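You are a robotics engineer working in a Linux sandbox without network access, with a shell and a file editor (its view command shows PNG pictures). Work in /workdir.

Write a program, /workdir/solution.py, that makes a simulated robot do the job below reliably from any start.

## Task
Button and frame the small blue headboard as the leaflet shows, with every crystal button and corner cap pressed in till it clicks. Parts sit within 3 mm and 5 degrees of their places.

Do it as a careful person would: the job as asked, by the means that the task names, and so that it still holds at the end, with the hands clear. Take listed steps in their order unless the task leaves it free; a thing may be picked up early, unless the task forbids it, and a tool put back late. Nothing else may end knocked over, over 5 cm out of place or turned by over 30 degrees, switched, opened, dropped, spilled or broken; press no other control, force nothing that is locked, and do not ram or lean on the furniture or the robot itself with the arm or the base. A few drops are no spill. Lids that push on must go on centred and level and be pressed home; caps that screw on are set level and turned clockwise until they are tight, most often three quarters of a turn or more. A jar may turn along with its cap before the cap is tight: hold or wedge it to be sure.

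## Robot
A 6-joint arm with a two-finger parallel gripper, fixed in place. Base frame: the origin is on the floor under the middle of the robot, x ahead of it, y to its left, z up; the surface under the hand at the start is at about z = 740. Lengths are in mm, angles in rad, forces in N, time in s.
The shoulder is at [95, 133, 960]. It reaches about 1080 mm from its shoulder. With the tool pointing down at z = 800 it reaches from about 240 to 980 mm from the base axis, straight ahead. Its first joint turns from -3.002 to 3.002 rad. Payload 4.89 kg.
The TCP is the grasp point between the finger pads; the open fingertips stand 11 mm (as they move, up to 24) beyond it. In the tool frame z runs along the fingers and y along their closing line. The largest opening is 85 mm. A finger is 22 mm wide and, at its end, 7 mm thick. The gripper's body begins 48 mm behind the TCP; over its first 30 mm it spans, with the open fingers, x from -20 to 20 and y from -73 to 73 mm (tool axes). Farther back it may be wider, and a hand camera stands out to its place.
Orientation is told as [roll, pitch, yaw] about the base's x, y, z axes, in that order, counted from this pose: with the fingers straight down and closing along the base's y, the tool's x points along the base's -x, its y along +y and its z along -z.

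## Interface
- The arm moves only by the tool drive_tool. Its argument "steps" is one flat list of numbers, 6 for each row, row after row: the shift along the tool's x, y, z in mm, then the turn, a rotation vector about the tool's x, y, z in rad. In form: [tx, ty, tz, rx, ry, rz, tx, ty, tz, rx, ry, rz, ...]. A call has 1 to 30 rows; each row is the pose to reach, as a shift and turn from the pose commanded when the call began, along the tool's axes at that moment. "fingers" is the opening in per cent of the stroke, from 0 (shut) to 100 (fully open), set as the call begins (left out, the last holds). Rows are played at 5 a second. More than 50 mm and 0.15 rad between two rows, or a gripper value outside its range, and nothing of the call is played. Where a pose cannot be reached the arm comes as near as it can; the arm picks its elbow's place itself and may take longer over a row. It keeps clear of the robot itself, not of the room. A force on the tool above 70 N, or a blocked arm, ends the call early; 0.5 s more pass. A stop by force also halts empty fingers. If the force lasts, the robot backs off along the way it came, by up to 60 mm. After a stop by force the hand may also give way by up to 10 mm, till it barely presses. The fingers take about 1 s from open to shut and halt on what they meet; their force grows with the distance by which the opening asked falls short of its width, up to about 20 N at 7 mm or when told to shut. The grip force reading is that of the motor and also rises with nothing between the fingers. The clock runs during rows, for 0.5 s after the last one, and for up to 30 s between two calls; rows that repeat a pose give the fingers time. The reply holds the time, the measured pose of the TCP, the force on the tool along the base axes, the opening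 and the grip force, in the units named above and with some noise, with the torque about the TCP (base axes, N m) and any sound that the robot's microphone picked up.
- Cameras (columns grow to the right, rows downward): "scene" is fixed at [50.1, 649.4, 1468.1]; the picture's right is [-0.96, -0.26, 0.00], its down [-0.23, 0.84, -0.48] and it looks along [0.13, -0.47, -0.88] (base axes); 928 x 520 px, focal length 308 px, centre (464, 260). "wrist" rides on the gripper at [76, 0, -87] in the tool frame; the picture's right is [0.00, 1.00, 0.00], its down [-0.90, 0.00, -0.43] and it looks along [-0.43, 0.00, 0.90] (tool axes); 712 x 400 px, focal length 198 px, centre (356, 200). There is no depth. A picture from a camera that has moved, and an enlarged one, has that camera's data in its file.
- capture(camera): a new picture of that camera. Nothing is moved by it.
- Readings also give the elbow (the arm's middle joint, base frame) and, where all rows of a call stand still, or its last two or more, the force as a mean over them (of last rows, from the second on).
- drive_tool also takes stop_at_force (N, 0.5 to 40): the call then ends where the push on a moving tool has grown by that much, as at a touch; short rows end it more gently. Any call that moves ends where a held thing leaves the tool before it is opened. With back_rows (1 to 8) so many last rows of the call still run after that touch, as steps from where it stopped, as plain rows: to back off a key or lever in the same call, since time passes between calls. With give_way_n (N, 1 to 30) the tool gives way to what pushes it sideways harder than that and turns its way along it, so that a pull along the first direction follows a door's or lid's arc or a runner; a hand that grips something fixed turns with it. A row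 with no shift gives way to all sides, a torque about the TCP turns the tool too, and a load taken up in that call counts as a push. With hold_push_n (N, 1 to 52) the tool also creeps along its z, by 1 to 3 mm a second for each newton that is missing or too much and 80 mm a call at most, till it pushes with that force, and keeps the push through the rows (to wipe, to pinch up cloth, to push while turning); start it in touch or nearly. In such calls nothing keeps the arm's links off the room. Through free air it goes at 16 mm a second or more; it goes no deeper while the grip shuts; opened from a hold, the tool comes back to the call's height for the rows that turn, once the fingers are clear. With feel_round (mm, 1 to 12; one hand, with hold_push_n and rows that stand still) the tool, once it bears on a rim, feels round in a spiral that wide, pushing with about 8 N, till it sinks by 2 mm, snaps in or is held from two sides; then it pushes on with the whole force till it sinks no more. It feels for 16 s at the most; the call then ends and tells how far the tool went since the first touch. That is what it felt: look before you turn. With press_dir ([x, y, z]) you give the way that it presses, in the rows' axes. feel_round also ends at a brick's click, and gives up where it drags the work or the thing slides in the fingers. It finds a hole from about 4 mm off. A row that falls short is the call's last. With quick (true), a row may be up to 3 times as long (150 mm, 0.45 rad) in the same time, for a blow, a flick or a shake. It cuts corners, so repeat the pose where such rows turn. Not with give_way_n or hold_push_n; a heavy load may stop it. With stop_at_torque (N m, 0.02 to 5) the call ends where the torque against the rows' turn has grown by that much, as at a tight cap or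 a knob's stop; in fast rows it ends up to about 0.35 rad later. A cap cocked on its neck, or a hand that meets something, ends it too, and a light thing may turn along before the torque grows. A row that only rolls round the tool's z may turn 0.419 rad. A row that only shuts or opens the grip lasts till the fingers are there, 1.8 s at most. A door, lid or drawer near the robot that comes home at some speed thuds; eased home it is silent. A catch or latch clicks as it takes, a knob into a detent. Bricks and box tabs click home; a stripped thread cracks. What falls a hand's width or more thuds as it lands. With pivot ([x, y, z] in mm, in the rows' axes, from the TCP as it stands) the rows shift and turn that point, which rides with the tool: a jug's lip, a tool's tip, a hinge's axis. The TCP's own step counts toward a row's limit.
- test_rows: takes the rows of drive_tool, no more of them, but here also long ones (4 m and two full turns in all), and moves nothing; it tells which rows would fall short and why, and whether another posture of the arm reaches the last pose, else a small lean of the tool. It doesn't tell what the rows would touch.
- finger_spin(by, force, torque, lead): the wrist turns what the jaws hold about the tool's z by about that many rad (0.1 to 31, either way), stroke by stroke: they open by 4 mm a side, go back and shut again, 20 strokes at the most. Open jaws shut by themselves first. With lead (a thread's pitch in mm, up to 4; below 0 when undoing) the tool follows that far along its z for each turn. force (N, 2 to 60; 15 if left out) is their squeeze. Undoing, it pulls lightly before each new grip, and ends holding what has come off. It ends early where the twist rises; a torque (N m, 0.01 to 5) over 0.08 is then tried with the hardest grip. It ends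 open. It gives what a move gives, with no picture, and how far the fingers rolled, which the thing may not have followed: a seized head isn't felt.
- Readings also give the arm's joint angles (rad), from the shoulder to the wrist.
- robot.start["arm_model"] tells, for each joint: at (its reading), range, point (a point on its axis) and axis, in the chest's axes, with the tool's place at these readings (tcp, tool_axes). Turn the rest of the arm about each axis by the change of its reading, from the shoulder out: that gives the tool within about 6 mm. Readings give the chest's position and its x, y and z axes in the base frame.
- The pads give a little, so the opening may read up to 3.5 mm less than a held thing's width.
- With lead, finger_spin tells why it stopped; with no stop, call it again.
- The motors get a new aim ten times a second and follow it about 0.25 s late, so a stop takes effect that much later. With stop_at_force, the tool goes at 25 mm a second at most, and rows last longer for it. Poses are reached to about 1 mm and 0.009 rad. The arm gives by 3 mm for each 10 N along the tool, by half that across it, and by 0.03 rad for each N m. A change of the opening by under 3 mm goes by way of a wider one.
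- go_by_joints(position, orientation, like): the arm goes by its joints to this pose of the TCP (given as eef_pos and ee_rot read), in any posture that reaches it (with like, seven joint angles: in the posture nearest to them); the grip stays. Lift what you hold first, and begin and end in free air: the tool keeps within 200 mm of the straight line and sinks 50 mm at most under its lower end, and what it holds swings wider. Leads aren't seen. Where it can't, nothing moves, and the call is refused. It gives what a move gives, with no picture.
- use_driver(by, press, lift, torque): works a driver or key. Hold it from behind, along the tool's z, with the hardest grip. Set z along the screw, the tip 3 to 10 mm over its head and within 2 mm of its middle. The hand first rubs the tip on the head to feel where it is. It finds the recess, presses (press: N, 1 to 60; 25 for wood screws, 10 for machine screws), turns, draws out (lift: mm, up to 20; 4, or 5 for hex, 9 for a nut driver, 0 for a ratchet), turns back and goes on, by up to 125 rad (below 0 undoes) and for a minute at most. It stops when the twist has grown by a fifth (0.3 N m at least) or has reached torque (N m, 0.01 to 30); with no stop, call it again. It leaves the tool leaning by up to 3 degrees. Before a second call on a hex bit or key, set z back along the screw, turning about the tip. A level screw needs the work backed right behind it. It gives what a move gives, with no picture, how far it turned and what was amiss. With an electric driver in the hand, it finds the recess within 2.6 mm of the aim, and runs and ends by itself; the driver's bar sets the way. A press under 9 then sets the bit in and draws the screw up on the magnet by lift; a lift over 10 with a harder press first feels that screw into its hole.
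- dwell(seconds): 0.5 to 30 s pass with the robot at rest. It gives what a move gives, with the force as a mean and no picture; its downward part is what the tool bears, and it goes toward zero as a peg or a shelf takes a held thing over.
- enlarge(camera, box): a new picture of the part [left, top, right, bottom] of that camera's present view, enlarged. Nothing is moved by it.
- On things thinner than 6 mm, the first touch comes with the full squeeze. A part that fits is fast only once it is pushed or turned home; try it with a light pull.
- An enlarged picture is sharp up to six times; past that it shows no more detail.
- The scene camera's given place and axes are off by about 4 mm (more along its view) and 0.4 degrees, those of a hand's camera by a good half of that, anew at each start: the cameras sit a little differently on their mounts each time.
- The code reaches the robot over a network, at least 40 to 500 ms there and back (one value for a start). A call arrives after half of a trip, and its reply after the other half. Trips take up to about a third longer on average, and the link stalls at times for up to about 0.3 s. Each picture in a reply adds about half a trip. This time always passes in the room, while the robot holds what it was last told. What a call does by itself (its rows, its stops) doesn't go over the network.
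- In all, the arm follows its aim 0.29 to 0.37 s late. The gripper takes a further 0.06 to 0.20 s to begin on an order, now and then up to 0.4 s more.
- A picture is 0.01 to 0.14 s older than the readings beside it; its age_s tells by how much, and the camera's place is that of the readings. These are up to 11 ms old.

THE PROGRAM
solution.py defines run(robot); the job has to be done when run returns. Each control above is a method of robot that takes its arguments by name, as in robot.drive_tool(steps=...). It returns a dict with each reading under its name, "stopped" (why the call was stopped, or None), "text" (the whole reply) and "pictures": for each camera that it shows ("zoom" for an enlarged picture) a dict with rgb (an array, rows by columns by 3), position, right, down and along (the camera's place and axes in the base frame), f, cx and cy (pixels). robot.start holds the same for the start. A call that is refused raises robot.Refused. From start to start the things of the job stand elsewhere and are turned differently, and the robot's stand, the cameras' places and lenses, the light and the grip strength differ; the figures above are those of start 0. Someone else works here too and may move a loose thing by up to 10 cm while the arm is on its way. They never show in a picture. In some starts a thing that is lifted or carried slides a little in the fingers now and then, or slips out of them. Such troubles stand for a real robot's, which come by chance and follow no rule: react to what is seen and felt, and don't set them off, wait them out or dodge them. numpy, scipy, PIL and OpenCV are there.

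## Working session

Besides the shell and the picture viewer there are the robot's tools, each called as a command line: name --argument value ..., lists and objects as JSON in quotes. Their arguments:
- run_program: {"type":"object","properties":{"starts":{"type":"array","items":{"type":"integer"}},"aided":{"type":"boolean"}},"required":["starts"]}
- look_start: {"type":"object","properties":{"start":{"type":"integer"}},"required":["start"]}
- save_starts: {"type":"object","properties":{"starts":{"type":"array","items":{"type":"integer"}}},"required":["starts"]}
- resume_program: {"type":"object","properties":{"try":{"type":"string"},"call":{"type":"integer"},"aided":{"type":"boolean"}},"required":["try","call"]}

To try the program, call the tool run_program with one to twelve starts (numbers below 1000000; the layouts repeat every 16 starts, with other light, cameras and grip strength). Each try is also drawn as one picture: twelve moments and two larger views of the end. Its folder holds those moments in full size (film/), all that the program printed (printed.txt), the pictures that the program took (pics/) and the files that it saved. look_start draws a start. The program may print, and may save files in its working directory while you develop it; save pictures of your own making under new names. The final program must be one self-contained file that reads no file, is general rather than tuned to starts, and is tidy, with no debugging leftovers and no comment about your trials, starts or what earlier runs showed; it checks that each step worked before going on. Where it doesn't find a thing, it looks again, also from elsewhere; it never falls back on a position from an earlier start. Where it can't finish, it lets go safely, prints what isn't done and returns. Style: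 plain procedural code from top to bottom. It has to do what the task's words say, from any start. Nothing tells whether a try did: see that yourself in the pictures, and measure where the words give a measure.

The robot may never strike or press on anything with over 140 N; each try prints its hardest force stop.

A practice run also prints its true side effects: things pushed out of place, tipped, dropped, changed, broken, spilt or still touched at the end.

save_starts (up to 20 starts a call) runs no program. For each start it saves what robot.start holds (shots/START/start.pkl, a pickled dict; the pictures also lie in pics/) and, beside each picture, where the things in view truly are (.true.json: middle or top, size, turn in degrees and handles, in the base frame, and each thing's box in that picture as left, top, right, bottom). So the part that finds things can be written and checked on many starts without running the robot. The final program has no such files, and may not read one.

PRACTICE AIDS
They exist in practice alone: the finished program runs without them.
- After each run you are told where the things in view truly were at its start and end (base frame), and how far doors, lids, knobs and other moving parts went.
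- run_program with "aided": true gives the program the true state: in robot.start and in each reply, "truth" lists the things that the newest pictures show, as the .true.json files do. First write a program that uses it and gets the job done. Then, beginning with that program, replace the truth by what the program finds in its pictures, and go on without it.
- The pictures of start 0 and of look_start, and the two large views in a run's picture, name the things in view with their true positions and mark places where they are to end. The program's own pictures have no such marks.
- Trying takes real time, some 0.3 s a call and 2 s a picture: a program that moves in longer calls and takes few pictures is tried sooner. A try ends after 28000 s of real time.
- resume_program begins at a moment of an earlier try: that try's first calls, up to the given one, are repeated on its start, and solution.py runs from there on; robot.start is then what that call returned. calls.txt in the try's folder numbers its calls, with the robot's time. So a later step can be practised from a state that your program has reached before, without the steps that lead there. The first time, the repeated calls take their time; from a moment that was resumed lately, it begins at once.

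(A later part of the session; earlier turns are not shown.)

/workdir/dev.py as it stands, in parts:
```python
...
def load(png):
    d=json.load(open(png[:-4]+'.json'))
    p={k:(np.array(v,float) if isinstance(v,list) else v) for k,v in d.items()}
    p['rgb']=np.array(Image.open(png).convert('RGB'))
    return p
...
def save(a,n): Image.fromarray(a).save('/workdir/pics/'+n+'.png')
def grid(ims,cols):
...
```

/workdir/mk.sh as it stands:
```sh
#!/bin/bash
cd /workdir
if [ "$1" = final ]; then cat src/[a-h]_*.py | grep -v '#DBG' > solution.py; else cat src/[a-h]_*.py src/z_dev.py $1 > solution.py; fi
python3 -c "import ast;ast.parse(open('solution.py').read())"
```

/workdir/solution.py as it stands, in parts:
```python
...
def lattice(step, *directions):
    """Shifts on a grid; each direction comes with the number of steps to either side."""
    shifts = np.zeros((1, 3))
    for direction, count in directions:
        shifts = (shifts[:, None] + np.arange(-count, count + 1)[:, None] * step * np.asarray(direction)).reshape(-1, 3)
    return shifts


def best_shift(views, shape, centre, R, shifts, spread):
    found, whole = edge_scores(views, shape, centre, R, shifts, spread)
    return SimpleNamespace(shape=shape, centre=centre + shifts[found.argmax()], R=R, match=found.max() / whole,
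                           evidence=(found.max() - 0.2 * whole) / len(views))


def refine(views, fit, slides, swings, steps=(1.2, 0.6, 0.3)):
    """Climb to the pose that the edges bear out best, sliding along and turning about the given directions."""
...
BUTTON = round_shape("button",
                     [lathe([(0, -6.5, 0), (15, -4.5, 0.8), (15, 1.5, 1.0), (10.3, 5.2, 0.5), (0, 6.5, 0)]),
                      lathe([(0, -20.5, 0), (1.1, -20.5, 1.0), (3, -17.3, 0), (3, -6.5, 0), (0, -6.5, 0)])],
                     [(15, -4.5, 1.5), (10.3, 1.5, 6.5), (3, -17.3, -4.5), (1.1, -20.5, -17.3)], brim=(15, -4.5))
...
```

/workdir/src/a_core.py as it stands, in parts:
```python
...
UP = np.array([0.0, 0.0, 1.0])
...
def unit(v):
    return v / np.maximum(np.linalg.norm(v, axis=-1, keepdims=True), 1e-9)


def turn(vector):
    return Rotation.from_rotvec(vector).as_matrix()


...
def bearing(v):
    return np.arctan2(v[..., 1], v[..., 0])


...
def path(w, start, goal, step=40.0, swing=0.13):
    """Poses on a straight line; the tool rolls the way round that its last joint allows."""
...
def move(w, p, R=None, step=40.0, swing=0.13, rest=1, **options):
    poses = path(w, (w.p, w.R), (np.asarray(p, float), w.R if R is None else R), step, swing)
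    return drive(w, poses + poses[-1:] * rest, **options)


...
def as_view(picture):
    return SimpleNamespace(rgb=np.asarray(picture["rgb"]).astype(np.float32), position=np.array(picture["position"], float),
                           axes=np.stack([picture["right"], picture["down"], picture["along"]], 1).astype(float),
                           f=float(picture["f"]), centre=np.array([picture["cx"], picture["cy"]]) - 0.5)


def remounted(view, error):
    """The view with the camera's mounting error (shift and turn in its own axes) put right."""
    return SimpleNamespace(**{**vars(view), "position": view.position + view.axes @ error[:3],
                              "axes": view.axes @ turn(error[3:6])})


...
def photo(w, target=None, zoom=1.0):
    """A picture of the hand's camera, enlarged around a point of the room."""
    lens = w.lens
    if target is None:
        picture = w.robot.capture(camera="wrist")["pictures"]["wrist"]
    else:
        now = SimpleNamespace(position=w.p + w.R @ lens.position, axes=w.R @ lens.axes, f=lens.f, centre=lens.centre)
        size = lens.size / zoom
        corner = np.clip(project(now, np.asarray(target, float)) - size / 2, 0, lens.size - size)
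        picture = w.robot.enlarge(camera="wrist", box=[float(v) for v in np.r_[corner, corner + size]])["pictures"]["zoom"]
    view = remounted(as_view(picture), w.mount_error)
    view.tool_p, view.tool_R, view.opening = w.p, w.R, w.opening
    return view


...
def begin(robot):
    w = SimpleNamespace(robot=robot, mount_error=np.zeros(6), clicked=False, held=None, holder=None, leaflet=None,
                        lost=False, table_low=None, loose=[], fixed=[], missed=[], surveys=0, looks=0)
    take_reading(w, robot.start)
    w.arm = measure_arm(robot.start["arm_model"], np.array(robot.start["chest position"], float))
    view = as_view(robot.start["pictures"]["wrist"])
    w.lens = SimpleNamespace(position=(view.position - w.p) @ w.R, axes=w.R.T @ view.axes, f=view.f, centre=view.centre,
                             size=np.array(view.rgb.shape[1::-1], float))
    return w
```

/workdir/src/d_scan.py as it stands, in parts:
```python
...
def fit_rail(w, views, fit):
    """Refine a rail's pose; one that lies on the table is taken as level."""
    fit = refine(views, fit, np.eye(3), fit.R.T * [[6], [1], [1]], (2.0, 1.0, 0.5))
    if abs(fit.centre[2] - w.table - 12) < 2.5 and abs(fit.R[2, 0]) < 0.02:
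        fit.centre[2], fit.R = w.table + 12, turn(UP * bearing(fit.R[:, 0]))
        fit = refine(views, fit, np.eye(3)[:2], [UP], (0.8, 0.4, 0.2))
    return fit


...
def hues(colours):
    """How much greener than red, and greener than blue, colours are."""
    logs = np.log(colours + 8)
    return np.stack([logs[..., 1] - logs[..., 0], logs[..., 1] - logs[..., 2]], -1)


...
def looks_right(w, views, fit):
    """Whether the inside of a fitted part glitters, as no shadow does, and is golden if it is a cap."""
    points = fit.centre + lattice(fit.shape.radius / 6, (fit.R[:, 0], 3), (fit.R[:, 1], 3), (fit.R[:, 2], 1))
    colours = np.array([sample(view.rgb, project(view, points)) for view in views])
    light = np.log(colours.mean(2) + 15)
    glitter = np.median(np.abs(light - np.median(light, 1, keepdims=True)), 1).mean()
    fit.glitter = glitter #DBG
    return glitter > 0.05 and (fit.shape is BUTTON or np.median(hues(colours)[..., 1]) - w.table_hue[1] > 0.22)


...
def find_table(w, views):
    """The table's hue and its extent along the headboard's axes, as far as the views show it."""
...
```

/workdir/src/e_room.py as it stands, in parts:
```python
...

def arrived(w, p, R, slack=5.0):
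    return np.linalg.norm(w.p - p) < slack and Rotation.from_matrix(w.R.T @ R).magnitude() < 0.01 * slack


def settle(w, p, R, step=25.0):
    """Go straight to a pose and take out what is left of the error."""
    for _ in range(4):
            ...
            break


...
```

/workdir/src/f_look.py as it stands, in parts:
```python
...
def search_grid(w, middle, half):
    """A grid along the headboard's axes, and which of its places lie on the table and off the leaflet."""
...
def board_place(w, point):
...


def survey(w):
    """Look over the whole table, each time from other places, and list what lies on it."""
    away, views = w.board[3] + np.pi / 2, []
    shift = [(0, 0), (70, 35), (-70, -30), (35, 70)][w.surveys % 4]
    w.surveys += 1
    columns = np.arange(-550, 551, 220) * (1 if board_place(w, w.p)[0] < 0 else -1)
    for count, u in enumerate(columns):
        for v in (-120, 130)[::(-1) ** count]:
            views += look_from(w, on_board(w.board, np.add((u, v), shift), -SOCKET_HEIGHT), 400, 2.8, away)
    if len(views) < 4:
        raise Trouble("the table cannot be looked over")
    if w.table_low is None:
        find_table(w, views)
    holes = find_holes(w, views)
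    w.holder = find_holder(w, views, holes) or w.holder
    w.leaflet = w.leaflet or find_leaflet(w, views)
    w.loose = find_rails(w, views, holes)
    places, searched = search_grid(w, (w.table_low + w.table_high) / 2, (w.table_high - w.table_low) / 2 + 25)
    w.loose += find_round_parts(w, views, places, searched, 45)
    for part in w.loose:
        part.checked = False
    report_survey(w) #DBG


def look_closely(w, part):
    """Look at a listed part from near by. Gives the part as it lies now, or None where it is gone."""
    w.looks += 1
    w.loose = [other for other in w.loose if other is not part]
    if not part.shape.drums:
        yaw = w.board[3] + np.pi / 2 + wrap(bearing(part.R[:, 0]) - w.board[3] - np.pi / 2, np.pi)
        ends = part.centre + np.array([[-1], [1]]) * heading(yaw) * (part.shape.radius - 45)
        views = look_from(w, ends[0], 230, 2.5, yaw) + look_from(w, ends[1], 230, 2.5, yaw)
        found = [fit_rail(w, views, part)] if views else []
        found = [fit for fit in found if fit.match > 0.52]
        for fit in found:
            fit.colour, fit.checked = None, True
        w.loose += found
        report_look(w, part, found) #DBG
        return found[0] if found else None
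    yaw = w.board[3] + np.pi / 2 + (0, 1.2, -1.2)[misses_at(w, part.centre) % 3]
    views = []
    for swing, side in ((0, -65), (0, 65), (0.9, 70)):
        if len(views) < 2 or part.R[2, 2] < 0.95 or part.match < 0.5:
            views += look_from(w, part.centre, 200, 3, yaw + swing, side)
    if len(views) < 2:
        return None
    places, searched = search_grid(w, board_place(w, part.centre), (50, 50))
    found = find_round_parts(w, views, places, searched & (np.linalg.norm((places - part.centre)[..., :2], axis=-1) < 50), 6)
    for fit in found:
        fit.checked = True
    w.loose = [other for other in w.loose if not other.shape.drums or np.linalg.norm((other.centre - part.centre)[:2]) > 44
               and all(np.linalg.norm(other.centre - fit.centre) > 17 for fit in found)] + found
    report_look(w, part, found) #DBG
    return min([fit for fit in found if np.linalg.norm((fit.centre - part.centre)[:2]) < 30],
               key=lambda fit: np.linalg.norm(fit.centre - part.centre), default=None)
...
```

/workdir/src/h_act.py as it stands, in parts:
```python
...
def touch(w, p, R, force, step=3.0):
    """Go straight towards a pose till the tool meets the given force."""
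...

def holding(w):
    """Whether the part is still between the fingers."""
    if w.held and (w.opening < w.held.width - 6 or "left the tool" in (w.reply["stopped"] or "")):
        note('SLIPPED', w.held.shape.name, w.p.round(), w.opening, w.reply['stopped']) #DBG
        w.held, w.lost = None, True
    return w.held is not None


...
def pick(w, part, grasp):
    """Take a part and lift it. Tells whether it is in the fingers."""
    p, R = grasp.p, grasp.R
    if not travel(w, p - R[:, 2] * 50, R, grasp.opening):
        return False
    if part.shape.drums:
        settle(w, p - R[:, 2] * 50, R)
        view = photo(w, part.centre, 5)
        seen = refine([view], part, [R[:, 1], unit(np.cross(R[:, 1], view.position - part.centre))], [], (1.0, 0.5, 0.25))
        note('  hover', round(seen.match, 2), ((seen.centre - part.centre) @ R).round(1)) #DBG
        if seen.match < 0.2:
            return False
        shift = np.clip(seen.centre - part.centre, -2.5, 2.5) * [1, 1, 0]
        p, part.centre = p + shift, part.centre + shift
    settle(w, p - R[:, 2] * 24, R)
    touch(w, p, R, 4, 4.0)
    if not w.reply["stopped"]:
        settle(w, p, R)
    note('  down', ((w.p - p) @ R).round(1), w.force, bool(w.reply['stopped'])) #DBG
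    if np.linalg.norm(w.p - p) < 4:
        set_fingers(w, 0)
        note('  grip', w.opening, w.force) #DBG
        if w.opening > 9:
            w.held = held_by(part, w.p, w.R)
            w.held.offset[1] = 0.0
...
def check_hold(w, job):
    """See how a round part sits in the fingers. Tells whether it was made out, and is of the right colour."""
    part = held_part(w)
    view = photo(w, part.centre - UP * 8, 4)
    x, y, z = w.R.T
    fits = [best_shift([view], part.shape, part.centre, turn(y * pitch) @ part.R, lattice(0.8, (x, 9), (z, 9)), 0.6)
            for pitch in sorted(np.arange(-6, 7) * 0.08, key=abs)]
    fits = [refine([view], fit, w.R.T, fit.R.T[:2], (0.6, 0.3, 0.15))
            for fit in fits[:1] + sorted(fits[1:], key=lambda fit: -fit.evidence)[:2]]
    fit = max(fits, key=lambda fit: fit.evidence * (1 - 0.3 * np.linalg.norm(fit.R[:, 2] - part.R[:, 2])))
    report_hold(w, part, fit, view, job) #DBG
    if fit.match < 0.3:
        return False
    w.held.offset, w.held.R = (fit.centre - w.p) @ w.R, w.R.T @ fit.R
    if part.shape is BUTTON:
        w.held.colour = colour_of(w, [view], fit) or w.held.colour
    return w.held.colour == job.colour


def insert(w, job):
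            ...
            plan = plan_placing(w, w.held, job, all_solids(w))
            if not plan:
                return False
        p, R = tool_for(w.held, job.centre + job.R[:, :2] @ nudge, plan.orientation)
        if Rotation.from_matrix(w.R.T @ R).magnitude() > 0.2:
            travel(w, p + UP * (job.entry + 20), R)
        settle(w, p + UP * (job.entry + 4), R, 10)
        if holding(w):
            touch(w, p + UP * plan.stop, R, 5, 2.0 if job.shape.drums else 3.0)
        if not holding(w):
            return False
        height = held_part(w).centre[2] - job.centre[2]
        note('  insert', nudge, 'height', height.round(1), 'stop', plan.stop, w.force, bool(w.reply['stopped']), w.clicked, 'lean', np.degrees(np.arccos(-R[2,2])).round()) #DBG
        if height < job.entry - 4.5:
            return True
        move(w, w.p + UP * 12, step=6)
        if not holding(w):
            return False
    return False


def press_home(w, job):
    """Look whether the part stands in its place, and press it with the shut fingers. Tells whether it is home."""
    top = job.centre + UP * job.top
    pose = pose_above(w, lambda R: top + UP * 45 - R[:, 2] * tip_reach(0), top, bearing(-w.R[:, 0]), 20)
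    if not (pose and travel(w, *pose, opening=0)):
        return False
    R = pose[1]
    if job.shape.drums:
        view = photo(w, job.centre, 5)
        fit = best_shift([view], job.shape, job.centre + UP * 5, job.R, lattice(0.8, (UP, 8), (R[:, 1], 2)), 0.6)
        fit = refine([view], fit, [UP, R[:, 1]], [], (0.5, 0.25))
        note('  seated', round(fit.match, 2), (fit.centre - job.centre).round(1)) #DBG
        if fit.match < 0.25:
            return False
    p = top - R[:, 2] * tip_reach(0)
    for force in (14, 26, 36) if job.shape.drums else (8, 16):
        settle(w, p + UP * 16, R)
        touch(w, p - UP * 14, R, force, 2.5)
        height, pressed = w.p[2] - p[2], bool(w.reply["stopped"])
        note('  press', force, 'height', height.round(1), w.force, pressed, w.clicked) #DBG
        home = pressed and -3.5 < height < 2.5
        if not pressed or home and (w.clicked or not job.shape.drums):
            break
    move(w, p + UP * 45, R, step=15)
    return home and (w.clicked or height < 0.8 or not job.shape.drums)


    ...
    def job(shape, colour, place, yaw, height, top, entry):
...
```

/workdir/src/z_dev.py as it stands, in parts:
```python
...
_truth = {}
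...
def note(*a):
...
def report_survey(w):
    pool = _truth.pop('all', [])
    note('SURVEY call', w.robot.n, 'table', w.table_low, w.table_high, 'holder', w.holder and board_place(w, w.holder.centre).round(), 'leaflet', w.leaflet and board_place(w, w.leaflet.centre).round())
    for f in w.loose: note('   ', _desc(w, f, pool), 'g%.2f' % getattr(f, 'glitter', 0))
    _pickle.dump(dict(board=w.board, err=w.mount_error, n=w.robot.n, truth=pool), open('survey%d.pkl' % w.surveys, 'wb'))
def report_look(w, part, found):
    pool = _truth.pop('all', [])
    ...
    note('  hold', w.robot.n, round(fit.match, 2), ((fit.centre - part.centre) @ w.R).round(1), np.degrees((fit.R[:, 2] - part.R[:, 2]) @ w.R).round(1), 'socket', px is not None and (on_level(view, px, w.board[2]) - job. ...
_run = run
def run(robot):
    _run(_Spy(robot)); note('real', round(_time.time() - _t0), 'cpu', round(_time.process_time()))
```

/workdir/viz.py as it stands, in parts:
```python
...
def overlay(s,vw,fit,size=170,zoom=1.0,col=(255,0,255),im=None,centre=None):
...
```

```bash
cd /workdir && python3 - <<'EOF'
import re
def sub(f, a, b, n=1):
    s=open(f).read(); assert s.count(a)>=1, (f,a); open(f,'w').write(s.replace(a,b) if n==0 else s.replace(a,b,n))
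# travel slack
sub('src/e_room.py','def arrived(w, p, R, slack=5.0):','def arrived(w, p, R, slack=15.0):')
# rail fit
sub('src/d_scan.py','''    """Refine a rail's pose; one that lies on the table is taken as level."""
    fit = refine(views, fit, np.eye(3), fit.R.T * [[6], [1], [1]], (2.0, 1.0, 0.5))
    if abs(fit.centre[2] - w.table - 12) < 2.5 and abs(fit.R[2, 0]) < 0.02:
        fit.centre[2], fit.R = w.table + 12, turn(UP * bearing(fit.R[:, 0]))
        fit = refine(views, fit, np.eye(3)[:2], [UP], (0.8, 0.4, 0.2))
    return fit
''','''    """Refine a rail's pose; it is taken to lie flat on the table unless another pose is clearly better."""
    free = refine(views, fit, np.eye(3), fit.R.T * [[6], [1], [1]], (2.0, 1.0, 0.5))
    if min(fit.centre[2], free.centre[2]) > w.table + 21:
        return free
    flats = [best_shift(views, fit.shape, np.r_[start.centre[:2], w.table + 12], turn(UP * bearing(start.R[:, 0])),
                        lattice(1.2, (start.R[:, 0], 4), (start.R[:, 1], 3)), 1.0) for start in (fit, free)]
    flat = refine(views, max(flats, key=lambda flat: flat.match), np.eye(3)[:2], [UP], (1.6, 0.8, 0.4, 0.2))
    flat.free = free.match #DBG
    return flat if flat.match > 0.72 * free.match else free
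''')
sub('src/d_scan.py','''    """Whether the inside of a fitted part glitters, as no shadow does, and is golden if it is a cap."""''',
'''    """Whether the inside of a fitted part glitters, as no shadow does, is not blue, and is golden if it is a cap."""''')
sub('src/d_scan.py','''    return glitter > 0.05 and (fit.shape is BUTTON or''','''    blue = np.mean(hues(colours) @ [1, -1] - w.table_hue @ [1, -1] > 0.35)
    fit.blue = blue #DBG
    return glitter > 0.05 and blue < 0.4 and (fit.shape is BUTTON or''')
# pick
sub('src/h_act.py','''    if part.shape.drums:
        settle(w, p - R[:, 2] * 50, R)
        view = photo(w, part.centre, 5)
        seen = refine([view], part, [R[:, 1], unit(np.cross(R[:, 1], view.position - part.centre))], [], (1.0, 0.5, 0.25))
        note('  hover', round(seen.match, 2), ((seen.centre - part.centre) @ R).round(1)) #DBG
        if seen.match < 0.2:
            return False
        shift = np.clip(seen.centre - part.centre, -2.5, 2.5) * [1, 1, 0]
        p, part.centre = p + shift, part.centre + shift
''','''    settle(w, p - R[:, 2] * 50, R)
    view = photo(w, part.centre, 5 if part.shape.drums else 3)
    slides = [R[:, 1], unit(np.cross(R[:, 1], view.position - part.centre))]
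    seen = refine([view], part, slides if part.shape.drums else slides[:1], [], (1.0, 0.5, 0.25))
    note('  hover', round(seen.match, 2), ((seen.centre - part.centre) @ R).round(1)) #DBG
    record('hover', w, part=part, views=[view]) #DBG
    if seen.match < 0.25:
        return False
    shift = np.clip(seen.centre - part.centre, -2.5, 2.5) * [1, 1, 0]
    p, part.centre = p + shift, part.centre + shift
''')
sub('src/h_act.py','''def holding(w):''','''def sink(w, p, R, force):
    """Lower the tool to a pose; where it meets a push, go on from where that has shifted it as long as it gains."""
    touch(w, p, R, force, 2.5)
    for _ in range(4):
        level = w.p[2]
        if not (w.reply["stopped"] and holding(w)) or level < p[2] + 3:
            return
        touch(w, np.r_[w.p[:2], p[2]], w.R, 1.5 * force, 2.5)
        note('    sink', (level - p[2]).round(1), (w.p - p).round(1), w.force) #DBG
        if w.p[2] > level - 1:
            return


def holding(w):''')
sub('src/h_act.py','''            touch(w, p + UP * plan.stop, R, 5, 2.0 if job.shape.drums else 3.0)''','''            sink(w, p + UP * plan.stop, R, 5 if job.shape.drums else 7)''')
sub('src/h_act.py','''        if height < job.entry - 4.5:
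            return True
        move(w, w.p + UP * 12, step=6)''','''        if height < (job.entry - 5 if job.shape.drums else plan.stop + 6):
            return True
        move(w, w.p + UP * (job.entry + 10 - height), step=6)''')
sub('src/h_act.py','''    fits = [refine([view], fit, w.R.T, fit.R.T[:2], (0.6, 0.3, 0.15))
            for fit in fits[:1] + sorted(fits[1:], key=lambda fit: -fit.evidence)[:2]]
    fit = max(fits, key=lambda fit: fit.evidence * (1 - 0.3 * np.linalg.norm(fit.R[:, 2] - part.R[:, 2])))
''','''    fits = [refine([view], fit, w.R.T, fit.R.T[:2], (0.6, 0.3, 0.15))
            for fit in [part] + fits[:1] + sorted(fits[1:], key=lambda fit: -fit.evidence)[:2]]
    fit = max(fits, key=lambda fit: fit.evidence * (1 - 0.3 * np.linalg.norm(fit.R[:, 2] - part.R[:, 2])
                                                    - 0.02 * min(np.linalg.norm(fit.centre - part.centre), 5)))
    record('hold', w, part=part, views=[view], job=job) #DBG
''')
sub('src/h_act.py','''        note('  seated',''','''        record('seated', w, job=job, views=[view]) #DBG
        note('  seated',''')
sub('src/f_look.py','''    if w.table_low is None:
        find_table(w, views)''','''    record('survey', w, views=views) #DBG
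    if w.table_low is None:
        find_table(w, views)''')
sub('src/f_look.py','''        found = [fit_rail(w, views, part)] if views else []''','''        record('rail', w, part=part, views=views) #DBG
        found = [fit_rail(w, views, part)] if views else []''')
sub('src/f_look.py','''    places, searched = search_grid(w, board_place(w, part.centre), (50, 50))''','''    record('look', w, part=part, views=views) #DBG
    places, searched = search_grid(w, board_place(w, part.centre), (50, 50))''')
sub('src/f_look.py','''    w.looks += 1
''','')
sub('src/a_core.py',', looks=0','')
sub('src/a_core.py','''    view.tool_p, view.tool_R, view.opening = w.p, w.R, w.opening
''','''    view.n, view.truth = w.robot.n, _truth.get('now') #DBG
''')
sub('src/z_dev.py','''_run = run''','''class _P(_pickle.Pickler):
    def persistent_id(s, o):
        if isinstance(o, SimpleNamespace):
            if hasattr(o, 'rgb') and hasattr(o, 'n'): return ('view', o.n, o.truth)
            for k in ('BUTTON', 'CAP', 'LONG_RAIL', 'SHORT_RAIL', 'HOLDER', 'LEAFLET'):
                if o is globals()[k]: return ('shape', k)
def record(kind, w, **more):
    with open('events.pkl', 'ab') as f:
        _P(f).dump(dict(kind=kind, n=w.robot.n, w=SimpleNamespace(**{k: v for k, v in vars(w).items() if k not in ('robot', 'reply')}), **more))
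_run = run''')
sub('src/z_dev.py',"""'g%.2f' % getattr(f, 'glitter', 0))""","""'g%.2f b%.2f f%.2f' % (getattr(f, 'glitter', 0), getattr(f, 'blue', 0), getattr(f, 'free', 0)))""")
sub('src/z_dev.py',"""    _pickle.dump(dict(board=w.board, err=w.mount_error, n=w.robot.n, truth=pool), open('survey%d.pkl' % w.surveys, 'wb'))
""","")
sub('src/z_dev.py',"""note('real', round(_time.time() - _t0), 'cpu', round(_time.process_time()))""","""note('real', round(_time.time() - _t0), 'cpu', round(_time.process_time())); print('.' * 3000)""")
EOF
cat > ev.py <<'EOF'
import pickle, glob, numpy as np, dev, importlib.util, os
from types import SimpleNamespace
def module(path='/workdir/solution.py'):
    sp=importlib.util.spec_from_file_location('sol',path); s=importlib.util.module_from_spec(sp); sp.loader.exec_module(s)
    s.record=lambda *a,**k: None
    return s
def events(d,s,kinds=None):
    class U(pickle.Unpickler):
        def persistent_load(self,p):
            return getattr(s,p[1]) if p[0]=='shape' else SimpleNamespace(n=p[1],truth=p[2])
    f=open(d+'/events.pkl','rb')
    while True:
        try: e=U(f).load()
        except EOFError: return
        if kinds and e['kind'] not in kinds: continue
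        e=SimpleNamespace(**e); e.dir=d; e.w.robot=SimpleNamespace(n=e.n)
        e.truth={}
        for v in e.views:
            for t in v.truth or []: e.truth[(t['name'],tuple(np.round(t['centre'])))]=t
        e.truth=list(e.truth.values())
        yield e
def views(e,s):
    out=[]
    for v in e.views:
        f=glob.glob(e.dir+'/pics/%03d_*.png'%v.n)[0]
        x=s.remounted(s.as_view(dev.load(f)),e.w.mount_error); x.file=f; x.n=v.n; out.append(x)
    return out
EOF
./mk.sh; ls runs/010_start1/pics | grep -n "^05[0-9]\|^08[0-9]" | head; grep -n enlarge runs/010_start1/calls.txt | sed -n '19,26p'; grep -n "hold " runs/010_start1/printed.txt | head -3 | cut -c1-40
```

```text
43:050_zoom.json
44:050_zoom.png
45:057_zoom.json
46:057_zoom.png
51:089_zoom.json
52:089_zoom.png
38:38 98.2 s enlarge
40:40 101.0 s enlarge
46:46 110.8 s enlarge
55:55 127.9 s enlarge
64:64 142.2 s enlarge
72:72 156.8 s enlarge
74:74 159.4 s enlarge
77:77 166.3 s enlarge
34:  hold 55 0.8 [ 0.4 -0.3 -0.8] [-1.6 
44:  hold 87 0.78 [-2.9 -0.4  2.6] [ 3.7
46:  hold 95 0.81 [ 2.1 -0.4 -2.4] [-2.3
```

```bash
cd /workdir && python3 - <<'EOF'
s=open('ev.py').read()
s=s.replace("""        f=glob.glob(e.dir+'/pics/%03d_*.png'%v.n)[0]
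""","""        f=files(e.dir)[v.n]
""").replace("def views(e,s):","""import functools
@functools.cache
def files(d):
    calls=[int(l.split()[0]) for l in open(d+'/calls.txt') if l.split()[-1] in ('enlarge','capture')]
    fs=sorted([f for f in glob.glob(d+'/pics/*.png') if not os.path.basename(f).startswith('000_')],key=lambda f:int(os.path.basename(f).split('_')[0]))
    assert len(fs)==len(calls),(len(fs),len(calls))
    return dict(zip(calls,fs))
def views(e,s):""")
open('ev.py','w').write(s)
import ev
print(list(ev.files('runs/010_start1').items())[15:25])
EOF
```

```text
[(32, 'runs/010_start1/pics/040_zoom.png'), (34, 'runs/010_start1/pics/043_zoom.png'), (36, 'runs/010_start1/pics/045_zoom.png'), (38, 'runs/010_start1/pics/048_zoom.png'), (40, 'runs/010_start1/pics/050_zoom.png'), (46, 'runs/010_start1/pics/057_zoom.png'), (55, 'runs/010_start1/pics/069_zoom.png'), (64, 'runs/010_start1/pics/079_zoom.png'), (72, 'runs/010_start1/pics/089_zoom.png'), (74, 'runs/010_start1/pics/091_zoom.png')]
```

run_program --starts '[2,4,6,8,10,7]' --aided true

```text
start 2: the program ran to its end; ended at 1094 s after 742 calls; force stops 0; side effects: none; picture: runs/011_start2/film.png
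truly, at the start (base frame, mm): long frame rail middle [975.0, 1.0, 752.0], turned 42.0 degrees; short frame rail middle [903.0, 152.0, 752.0], turned 43.0 degrees; long frame rail middle [1068.0, -55.0, 752.0], turned 50.0 degrees; short frame rail middle [906.0, 45.0, 752.0], turned 54.0 degrees; clear crystal button middle [426.0, 698.0, 754.0], turned -45.0 degrees; clear crystal button middle [417.0, 383.0, 754.0], turned 76.0 degrees; clear crystal button middle [636.0, 505.0, 754.0], turned -152.0 degrees; clear crystal button middle [434.0, 314.0, 754.0], turned -59.0 degrees; clear crystal button middle [528.0, 665.0, 754.0], turned 3.0 degrees; clear crystal button middle [543.0, 403.0, 757.0], turned -142.0 degrees; amber crystal button middle [583.0, 447.0, 754.0], turned 57.0 degrees; amber crystal button middle [379.0, 487.0, 754.0], turned -103.0 degrees; amber crystal button middle [332.0, 339.0, 754.0], turned 28.0 degrees; amber crystal button middle [565.0, 610.0, 754.0], turned -125.0 degrees; corner cap middle [312.0, 474.0, 748.0], turned 66.0 degrees; corner cap middle [313.0, 386.0, 748.0], turned -157.0 degrees
truly, at the end (base frame, mm): long frame rail middle [616.0, 192.0, 764.0], turned 135.0 degrees; short frame rail middle [584.0, 381.0, 764.0], turned 45.0 degrees; long frame rail middle [773.0, 350.0, 764.0], turned -45.0 degrees; short frame rail middle [805.0, 161.0, 764.0], turned 45.0 degrees; clear crystal button middle [782.0, 262.0, 768.0], turned -91.0 degrees; clear crystal button middle [685.0, 358.0, 768.0], turned 67.0 degrees; clear crystal button middle [622.0, 343.0, 768.0], turned -168.0 degrees; clear crystal button middle [767.0, 199.0, 768.0], turned -77.0 degrees; clear crystal button middle [704.0, 184.0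, 768.0], turned -41.0 degrees; clear crystal button middle [608.0, 280.0, 768.0], turned -100.0 degrees; amber crystal button middle [656.0, 232.0, 768.0], turned 42.0 degrees; amber crystal button middle [733.0, 310.0, 768.0], turned -130.0 degrees; amber crystal button middle [719.0, 247.0, 768.0], turned -1.0 degrees; amber crystal button middle [671.0, 295.0, 768.0], turned -153.0 degrees; corner cap middle [662.0, 460.0, 785.0], turned 53.0 degrees; corner cap middle [884.0, 239.0, 785.0], turned 128.0 degrees
......................................................................................................................................................................................................................................................................................................................................................................................................................................................................................................................................................................................................................................................................................................................................................................................................................................................................................................................................................................................................................................................................................................................................................................................................................................................................................................................................................................................................................................................................................................................................................................................................................................................................................................................................................................................................................................................................................................................................................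.............................................................................................................................................................................................................................................................................................................................................................................................................................................................................................................................................................................................................................................

start 4: the program ran to its end; ended at 1124 s after 539 calls; force stops 0; side effects: none; picture: runs/011_start4/film.png
truly, at the start (base frame, mm): long frame rail middle [895.0, 0.0, 752.0], turned 49.0 degrees; short frame rail middle [651.0, 126.0, 752.0], turned 43.0 degrees; long frame rail middle [838.0, 81.0, 752.0], turned 32.0 degrees; short frame rail middle [718.0, 100.0, 752.0], turned 43.0 degrees; clear crystal button middle [365.0, 430.0, 751.0], turned -41.0 degrees; clear crystal button middle [276.0, 376.0, 754.0], turned -144.0 degrees; clear crystal button middle [239.0, 436.0, 754.0], turned -5.0 degrees; clear crystal button middle [44.0, 458.0, 754.0], turned -65.0 degrees; clear crystal button middle [544.0, 523.0, 754.0], turned -88.0 degrees; clear crystal button middle [462.0, 577.0, 754.0], turned -154.0 degrees; amber crystal button middle [243.0, 699.0, 754.0], turned -9.0 degrees; amber crystal button middle [165.0, 400.0, 754.0], turned -90.0 degrees; amber crystal button middle [137.0, 598.0, 754.0], turned 132.0 degrees; amber crystal button middle [340.0, 727.0, 754.0], turned 46.0 degrees; corner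 cap middle [70.0, 547.0, 748.0], turned 146.0 degrees; corner cap middle [56.0, 485.0, 748.0], turned -58.0 degrees
truly, at the end (base frame, mm): long frame rail middle [895.0, 0.0, 752.0], turned 49.0 degrees; short frame rail middle [651.0, 126.0, 752.0], turned 43.0 degrees; long frame rail middle [838.0, 81.0, 752.0], turned 32.0 degrees; short frame rail middle [718.0, 100.0, 752.0], turned 43.0 degrees; clear crystal button middle [365.0, 430.0, 751.0], turned -41.0 degrees; clear crystal button middle [591.0, 233.0, 768.0], turned -170.0 degrees; clear crystal button middle [528.0, 219.0, 768.0], turned -52.0 degrees; clear crystal button middle [510.0, 393.0, 768.0], turned -108.0 degrees; clear crystal button middle [447.0, 378.0, 768.0], turned -87.0 degrees; clear crystal button middle [606.0, 296.0, 768.0], turned 179.0 degrees; amber crystal button middle [543.0, 281.0, 768.0], turned -54.0 degrees; amber crystal button middle [480.0, 267.0, 768.0], turned -135.0 degrees; amber crystal button middle [495.0, 330.0, 768.0], turned 86.0 degrees; amber crystal button middle [558.0, 344.0, 768.0], turned 148.0 degrees; corner cap middle [70.0, 547.0, 748.0], turned 146.0 degrees; corner cap middle [56.0, 485.0, 748.0], turned -58.0 degrees
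................................................................................................................................................................................................................................................................................................................................................................................................................................................................................................................................................................................................................................................................................................................................................................................................................................................................................................................................................................................................................................................................................................................................................................................................................................................................................................................................................................................................................................................................................................................................................................................................................................................................................................................................................................................................................................................................................................................................................................................................................................................................................................................................................................................................................................................................................................................................................................................................................................................................................................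...................................................................................................

start 6: the program ran to its end; ended at 1651 s after 911 calls; force stops 0; side effects: none; picture: runs/011_start6/film.png
truly, at the start (base frame, mm): long frame rail middle [883.0, 149.0, 752.0], turned 47.0 degrees; short frame rail middle [731.0, 195.0, 752.0], turned 45.0 degrees; long frame rail middle [888.0, 30.0, 752.0], turned 38.0 degrees; short frame rail middle [906.0, 278.0, 752.0], turned 55.0 degrees; clear crystal button middle [564.0, 646.0, 754.0], turned -138.0 degrees; clear crystal button middle [151.0, 665.0, 754.0], turned -86.0 degrees; clear crystal button middle [337.0, 783.0, 750.0], turned 78.0 degrees; clear crystal button middle [139.0, 606.0, 754.0], turned -41.0 degrees; clear crystal button middle [615.0, 598.0, 754.0], turned 123.0 degrees; clear crystal button middle [244.0, 614.0, 754.0], turned 61.0 degrees; amber crystal button middle [313.0, 414.0, 754.0], turned 140.0 degrees; amber crystal button middle [184.0, 574.0, 754.0], turned 4.0 degrees; amber crystal button middle [499.0, 675.0, 755.0], turned 136.0 degrees; amber crystal button middle [321.0, 522.0, 754.0], turned -52.0 degrees; corner cap middle [576.0, 741.0, 748.0], turned 6.0 degrees; corner cap middle [380.0, 307.0, 748.0], turned -144.0 degrees
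truly, at the end (base frame, mm): long frame rail middle [668.0, 456.0, 764.0], turned -45.0 degrees; short frame rail middle [700.0, 267.0, 764.0], turned 45.0 degrees; long frame rail middle [511.0, 298.0, 764.0], turned 135.0 degrees; short frame rail middle [479.0, 486.0, 764.0], turned 45.0 degrees; clear crystal button middle [580.0, 464.0, 768.0], turned -153.0 degrees; clear crystal button middle [662.0, 305.0, 768.0], turned 104.0 degrees; clear crystal button middle [503.0, 386.0, 768.0], turned 82.0 degrees; clear crystal button middle [599.0, 290.0, 768.0], turned -96.0 degrees; clear crystal button middle [677.0, 368.0, 768.0], turned 109.0 degrees; clear crystal button middle [517.0, 449.0, 768.0], turned 28.0 degrees; amber crystal button middle [614.0, 353.0, 768.0], turned 124.0 degrees; amber crystal button middle [628.0, 416.0, 768.0], turned -39.0 degrees; amber crystal button middle [551.0, 338.0, 768.0], turned 47.0 degrees; amber crystal button middle [566.0, 401.0, 768.0], turned -85.0 degrees; corner cap middle [622.0, 188.0, 785.0], turned -44.0 degrees; corner cap middle [557.0, 566.0, 785.0], turned -132.0 degrees
......................................................................................................................................................................................................................................................................................................................................................................................................................................................................................................................................................................................................................................................................................................................................................................................................................................................................................................................................................................................................................................................................................................................................................................................................................................................................................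.............................................................................................................................................................................................................................................................................................................................................................................................................................................................................................................................................................................................................................................................................................................................................................................................................................................................................................................................................................................................................................................................................................................................................................................................................................................................................................................

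start 8: the program ran to its end; ended at 1558 s after 868 calls; force stops 0; side effects: none; picture: runs/011_start8/film.png
truly, at the start (base frame, mm): long frame rail middle [1054.0, 170.0, 752.0], turned 40.0 degrees; short frame rail middle [901.0, 225.0, 752.0], turned -133.0 degrees; long frame rail middle [1077.0, 14.0, 752.0], turned -123.0 degrees; short frame rail middle [920.0, 148.0, 752.0], turned 47.0 degrees; clear crystal button middle [431.0, 436.0, 754.0], turned -143.0 degrees; clear crystal button middle [711.0, 640.0, 754.0], turned -143.0 degrees; clear crystal button middle [508.0, 360.0, 754.0], turned -150.0 degrees; clear crystal button middle [288.0, 653.0, 754.0], turned 98.0 degrees; clear crystal button middle [658.0, 696.0, 750.0], turned -25.0 degrees; clear crystal button middle [403.0, 750.0, 754.0], turned -8.0 degrees; amber crystal button middle [286.0, 564.0, 754.0], turned -175.0 degrees; amber crystal button middle [382.0, 698.0, 754.0], turned 146.0 degrees; amber crystal button middle [516.0, 475.0, 754.0], turned -57.0 degrees; amber crystal button middle [500.0, 814.0, 754.0], turned 7.0 degrees; corner cap middle [379.0, 458.0, 748.0], turned -6.0 degrees; corner cap middle [679.0, 682.0, 748.0], turned 58.0 degrees
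truly, at the end (base frame, mm): long frame rail middle [652.0, 299.0, 764.0], turned 135.0 degrees; short frame rail middle [840.0, 268.0, 764.0], turned -135.0 degrees; long frame rail middle [808.0, 457.0, 764.0], turned 135.0 degrees; short frame rail middle [620.0, 488.0, 764.0], turned 45.0 degrees; clear crystal button middle [643.0, 387.0, 768.0], turned -29.0 degrees; clear crystal button middle [803.0, 306.0, 768.0], turned -173.0 degrees; clear crystal button middle [721.0, 465.0, 768.0], turned -154.0 degrees; clear crystal button middle [817.0, 369.0, 768.0], turned 55.0 degrees; clear crystal button middle [658.0, 450.0, 768.0], turned -137.0 degrees; clear crystal button middle [740.0, 291.0, 768.0], turned 102.0 degrees; amber crystal button middle [692.0, 339.0, 768.0], turned 142.0 degrees; amber crystal button middle [769.0, 417.0, 768.0], turned 117.0 degrees; amber crystal button middle [754.0, 354.0, 768.0], turned -71.0 degrees; amber crystal button middle [706.0, 402.0, 768.0], turned -25.0 degrees; corner cap middle [919.0, 346.0, 785.0], turned 169.0 degrees; corner cap middle [541.0, 409.0, 785.0], turned 59.0 degrees
..................................................................................................................................................................................................................................................................................................................................................................................................................................................................................................................................................................................................................................................................................................................................................................................................................................................................................................................................................................................................................................................................................................................................................................................................................................................................................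.................................................................................................................................................................................................................................................................................................................................................................................................................................................................................................................................................................................................................................................................................................................................................................................................................................................................................................................................................................................................................................................................................................................................................................................................................................................................................................................

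start 10: the program ran to its end; ended at 1336 s after 733 calls; force stops 0; side effects: none; picture: runs/011_start10/film.png
truly, at the start (base frame, mm): long frame rail middle [982.0, -54.0, 752.0], turned 26.0 degrees; short frame rail middle [825.0, 154.0, 752.0], turned 50.0 degrees; long frame rail middle [866.0, 16.0, 752.0], turned 40.0 degrees; short frame rail middle [862.0, 100.0, 752.0], turned 45.0 degrees; clear crystal button middle [234.0, 588.0, 754.0], turned 20.0 degrees; clear crystal button middle [448.0, 426.0, 754.0], turned -175.0 degrees; clear crystal button middle [291.0, 519.0, 754.0], turned 74.0 degrees; clear crystal button middle [438.0, 279.0, 754.0], turned -34.0 degrees; clear crystal button middle [491.0, 694.0, 754.0], turned 164.0 degrees; clear crystal button middle [563.0, 683.0, 754.0], turned -15.0 degrees; amber crystal button middle [655.0, 553.0, 754.0], turned -98.0 degrees; amber crystal button middle [363.0, 477.0, 754.0], turned -2.0 degrees; amber crystal button middle [313.0, 657.0, 754.0], turned 79.0 degrees; amber crystal button middle [274.0, 652.0, 750.0], turned 53.0 degrees; corner cap middle [286.0, 630.0, 748.0], turned -64.0 degrees; corner cap middle [553.0, 704.0, 748.0], turned 133.0 degrees
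truly, at the end (base frame, mm): long frame rail middle [738.0, 385.0, 764.0], turned -45.0 degrees; short frame rail middle [549.0, 417.0, 764.0], turned 45.0 degrees; long frame rail middle [581.0, 228.0, 764.0], turned -45.0 degrees; short frame rail middle [770.0, 196.0, 764.0], turned 45.0 degrees; clear crystal button middle [747.0, 297.0, 768.0], turned -21.0 degrees; clear crystal button middle [732.0, 234.0, 768.0], turned 159.0 degrees; clear crystal button middle [587.0, 378.0, 768.0], turned 46.0 degrees; clear crystal button middle [669.0, 219.0, 768.0], turned -44.0 degrees; clear crystal button middle [650.0, 393.0, 768.0], turned 137.0 degrees; clear crystal button middle [573.0, 315.0, 768.0], turned -46.0 degrees; amber crystal button middle [699.0, 345.0, 768.0], turned -113.0 degrees; amber crystal button middle [684.0, 282.0, 768.0], turned -32.0 degrees; amber crystal button middle [621.0, 267.0, 768.0], turned 1.0 degrees; amber crystal button middle [636.0, 330.0, 768.0], turned -12.0 degrees; corner cap middle [471.0, 338.0, 785.0], turned -69.0 degrees; corner cap middle [628.0, 495.0, 785.0], turned 119.0 degrees
.......................................................................................................................................................................................................................................................................................................................................................................................................................................................................................................................................................................................................................................................................................................................................................................................................................................................................................................................................................................................................................................................................................................................................................................................................................................................................................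............................................................................................................................................................................................................................................................................................................................................................................................................................................................................................................................................................................................................................................................................................................................................................................................................................................................................................................................................................................................................................................................................................................................................................................................................................................................................................................

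start 7: the program ran to its end; ended at 1243 s after 799 calls; force stops 0; side effects: none; picture: runs/011_start7/film.png
truly, at the start (base frame, mm): long frame rail middle [935.0, 54.0, 752.0], turned -136.0 degrees; short frame rail middle [802.0, 114.0, 752.0], turned 40.0 degrees; long frame rail middle [988.0, -79.0, 752.0], turned -148.0 degrees; short frame rail middle [793.0, 0.0, 752.0], turned -141.0 degrees; clear crystal button middle [398.0, 260.0, 754.0], turned 64.0 degrees; clear crystal button middle [554.0, 595.0, 754.0], turned -118.0 degrees; clear crystal button middle [250.0, 472.0, 754.0], turned -43.0 degrees; clear crystal button middle [239.0, 399.0, 754.0], turned -61.0 degrees; clear crystal button middle [353.0, 421.0, 754.0], turned -21.0 degrees; clear crystal button middle [309.0, 513.0, 754.0], turned 123.0 degrees; amber crystal button middle [286.0, 643.0, 754.0], turned -106.0 degrees; amber crystal button middle [500.0, 651.0, 754.0], turned -12.0 degrees; amber crystal button middle [451.0, 376.0, 754.0], turned 135.0 degrees; amber crystal button middle [684.0, 453.0, 754.0], turned -35.0 degrees; corner cap middle [253.0, 371.0, 748.0], turned -106.0 degrees; corner cap middle [358.0, 717.0, 748.0], turned -39.0 degrees
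truly, at the end (base frame, mm): long frame rail middle [547.0, 192.0, 764.0], turned -45.0 degrees; short frame rail middle [736.0, 160.0, 764.0], turned 45.0 degrees; long frame rail middle [703.0, 349.0, 764.0], turned -45.0 degrees; short frame rail middle [513.0, 381.0, 764.0], turned -135.0 degrees; clear crystal button middle [697.0, 199.0, 768.0], turned 49.0 degrees; clear crystal button middle [634.0, 184.0, 768.0], turned -147.0 degrees; clear crystal button middle [615.0, 358.0, 768.0], turned -72.0 degrees; clear crystal button middle [537.0, 280.0, 768.0], turned -47.0 degrees; clear crystal button middle [552.0, 343.0, 768.0], turned -41.0 degrees; clear crystal button middle [712.0, 262.0, 768.0], turned 79.0 degrees; amber crystal button middle [586.0, 232.0, 768.0], turned -152.0 degrees; amber crystal button middle [649.0, 247.0, 768.0], turned -41.0 degrees; amber crystal button middle [600.0, 295.0, 768.0], turned 121.0 degrees; amber crystal button middle [663.0, 310.0, 768.0], turned -49.0 degrees; corner cap middle [436.0, 302.0, 785.0], turned -108.0 degrees; corner cap middle [592.0, 459.0, 785.0], turned -39.0 degrees
..................................................................................................................................................................................................................................................................................................................................................................................................................................................................................................................................................................................................................................................................................................................................................................................................................................................................................................................................................................................................................................................................................................................................................................................................................................................................................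.................................................................................................................................................................................................................................................................................................................................................................................................................................................................................................................................................................................................................................................................................................................................................................................................................................................................................................................................................................................................................................................................................................................................................................................................................................................................................................................
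```

```bash
cd /workdir && for k in 2 4 6 8 10 7; do echo "== $k"; tail -3 runs/011_start$k/printed.txt | head -2| cut -c1-120; grep -c SURVEY runs/011_start$k/printed.txt; grep "NOT ARR\|SLIP\|HEARD\|STOP\|travel" runs/011_start$k/printed.txt | cut -c1-150 | head -12; done; sed -n '/JOB 9/,$p' runs/011_start4/printed.txt | grep -v "^    [a-z?]* \[" | cut -c1-150 | head -50
```

```text
== 2
The headboard is buttoned and framed.
real 1054 cpu 192
2
== 4
Not finished: no clear button could be fitted; 9 of 18 parts are fitted.
real 1084 cpu 273
2
== 6
The headboard is buttoned and framed.
real 1417 cpu 265
3
== 8
The headboard is buttoned and framed.
real 1357 cpu 243
3
== 10
The headboard is buttoned and framed.
real 1077 cpu 140
1
== 7
The headboard is buttoned and framed.
real 1210 cpu 249
3
JOB 9 clear button 702.7
 look 382 [-67. -57.] 
 look 388 [472. 206.] clbut [421 217] t15 m0.33 FALSE
 look 394 [421. 217.] 
SURVEY call 418 table [-595. -230.] [595. 280.] holder [-320.   40.] leaflet [ 15. 218.]
 look 424 [-68. -57.] clbut [-67 -56] t37 m0.30 FALSE
  grasp None
 look 430 [-67. -56.] 
 look 436 [-609.  215.] 
 look 442 [-196.  -19.] clbut [-199  -17] t42 m0.62 e[-0.1  0.7 -0.3]
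  grasp None
 look 448 [-199.  -17.] clbut [-199  -17] t42 m0.68 e[-0.1  0.7 -0.3]
  grasp None
 look 454 [-199.  -17.] clbut [-200  -17] t42 m0.57 e[-0.3  1.  -0.3]
  grasp None
 look 460 [-200.  -17.] clbut [-199  -17] t42 m0.59 e[ 0.2  0.4 -0.3]
  grasp None
 look 466 [-199.  -17.] clbut [-199  -17] t42 m0.71 e[ 0.2  0.9 -0.3]
  grasp None
 look 472 [-199.  -17.] clbut [-199  -17] t45 m0.57 e[-0.1  0.4 -0.6]
  grasp None
 look 478 [-199.  -17.] clbut [-199  -17] t42 m0.57 e[ 0.3  0.9 -0.3]
  grasp None
 look 484 [-199.  -17.] clbut [-199  -17] t40 m0.69 e[0.3 1.1 0. ]
  grasp None
 look 490 [-199.  -17.] clbut [-199  -17] t45 m0.59 e[ 0.   0.4 -0.1]
  grasp None
 look 496 [-199.  -17.] clbut [-199  -17] t42 m0.57 e[0.  0.6 0.2]
  grasp None
 look 502 [-199.  -17.] clbut [-199  -17] t42 m0.70 e[0.  0.5 0.2]
  grasp None
 look 508 [-199.  -17.] clbut [-199  -17] t42 m0.59 e[-0.2  0.8 -0.3]
  grasp None
 look 514 [-199.  -17.] clbut [-199  -18] t42 m0.58 e[-0.2  0.7 -0.3]
  grasp None
 look 520 [-199.  -18.] clbut [-199  -18] t42 m0.67 e[-0.2  0.7  0.2]
  grasp None
 look 526 [-199.  -18.] clbut [-199  -17] t42 m0.56 e[ 0.1  0.9 -0.8]
  grasp None
 look 532 [-199.  -17.] clbut [-198  -19] t52 m0.37 WRONG(clear  t42 [2.4 9.1 1.1])
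  grasp None
 look 538 [-198.  -19.] clbut [-199  -17] t42 m0.69 e[ 0.1  0.9 -0.8]
  grasp None
Not finished: no clear button could be fitted; 9 of 18 parts are fitted.
real 1084 cpu 273
......................................................................................................................................................
```

```bash
cd /workdir && cat > q1.py <<'EOF'
import ev, dev, viz, numpy as np
s=ev.module()
E=[e for e in ev.events('runs/011_start4',s,['look']) if e.n==448]
e=E[0]; V=ev.views(e,s)
print(e.w.holder.centre, s.board_place(e.w,e.w.holder.centre), np.degrees(s.bearing(e.w.holder.R[:,0])-e.w.board[3]), e.part.R[:,2]@s.turn(s.UP*e.w.board[3]), e.part.centre)
print([t for t in e.truth if 'crystal' not in t['name']][:3])
ims=[viz.overlay(s,v,e.part,400,1.0) for v in V]
dev.save(dev.grid(ims,3),'q1')
EOF
python3 q1.py; grep -A14 SURVEY runs/011_start4/printed.txt | cut -c1-120 | head -5
```

```text
[320.27954684 561.71355072 755.43075627] [-320.14883036   40.23118783] -2.174754969982093 [-0.44982789  0.50582063  0.73607089] [365.17638552 435.46327677 755.88321089]
[{'name': 'long frame rail', 'centre': [895.0, 0.0, 752.0], 'size': [340.0, 28.0, 24.0], 'yaw': 49.0, 'tilt': 0, 'foot_top_z': [740.0, 764.0]}, {'name': 'short frame rail', 'centre': [651.0, 126.0, 752.0], 'size': [250.0, 28.0, 24.0], 'yaw': 43.0, 'tilt': 0, 'foot_top_z': [740.0, 764.0]}, {'name': 'long frame rail', 'centre': [838.0, 81.0, 752.0], 'size': [340.0, 28.0, 24.0], 'yaw': 32.0, 'tilt': 0, 'foot_top_z': [740.0, 764.0]}]
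SURVEY call 36 table [-595. -230.] [595. 280.] holder [-320.   41.] leaflet [ 15. 218.]
    lon [484  50] t0 m0.87 e[ 1.3  0.9 -0.2] g0.00 b0.00 f0.96
    lon [386  66] t0 m0.83 e[ 0.4  0.6 -0.2] g0.00 b0.00 f0.91
    sho [222 -34] t0 m0.83 e[ 0.8  0.8 -0.2] g0.00 b0.00 f0.92
    sho [287  -5] t0 m0.81 e[ 0.2  1.1 -0.2] g0.00 b0.00 f0.92
```

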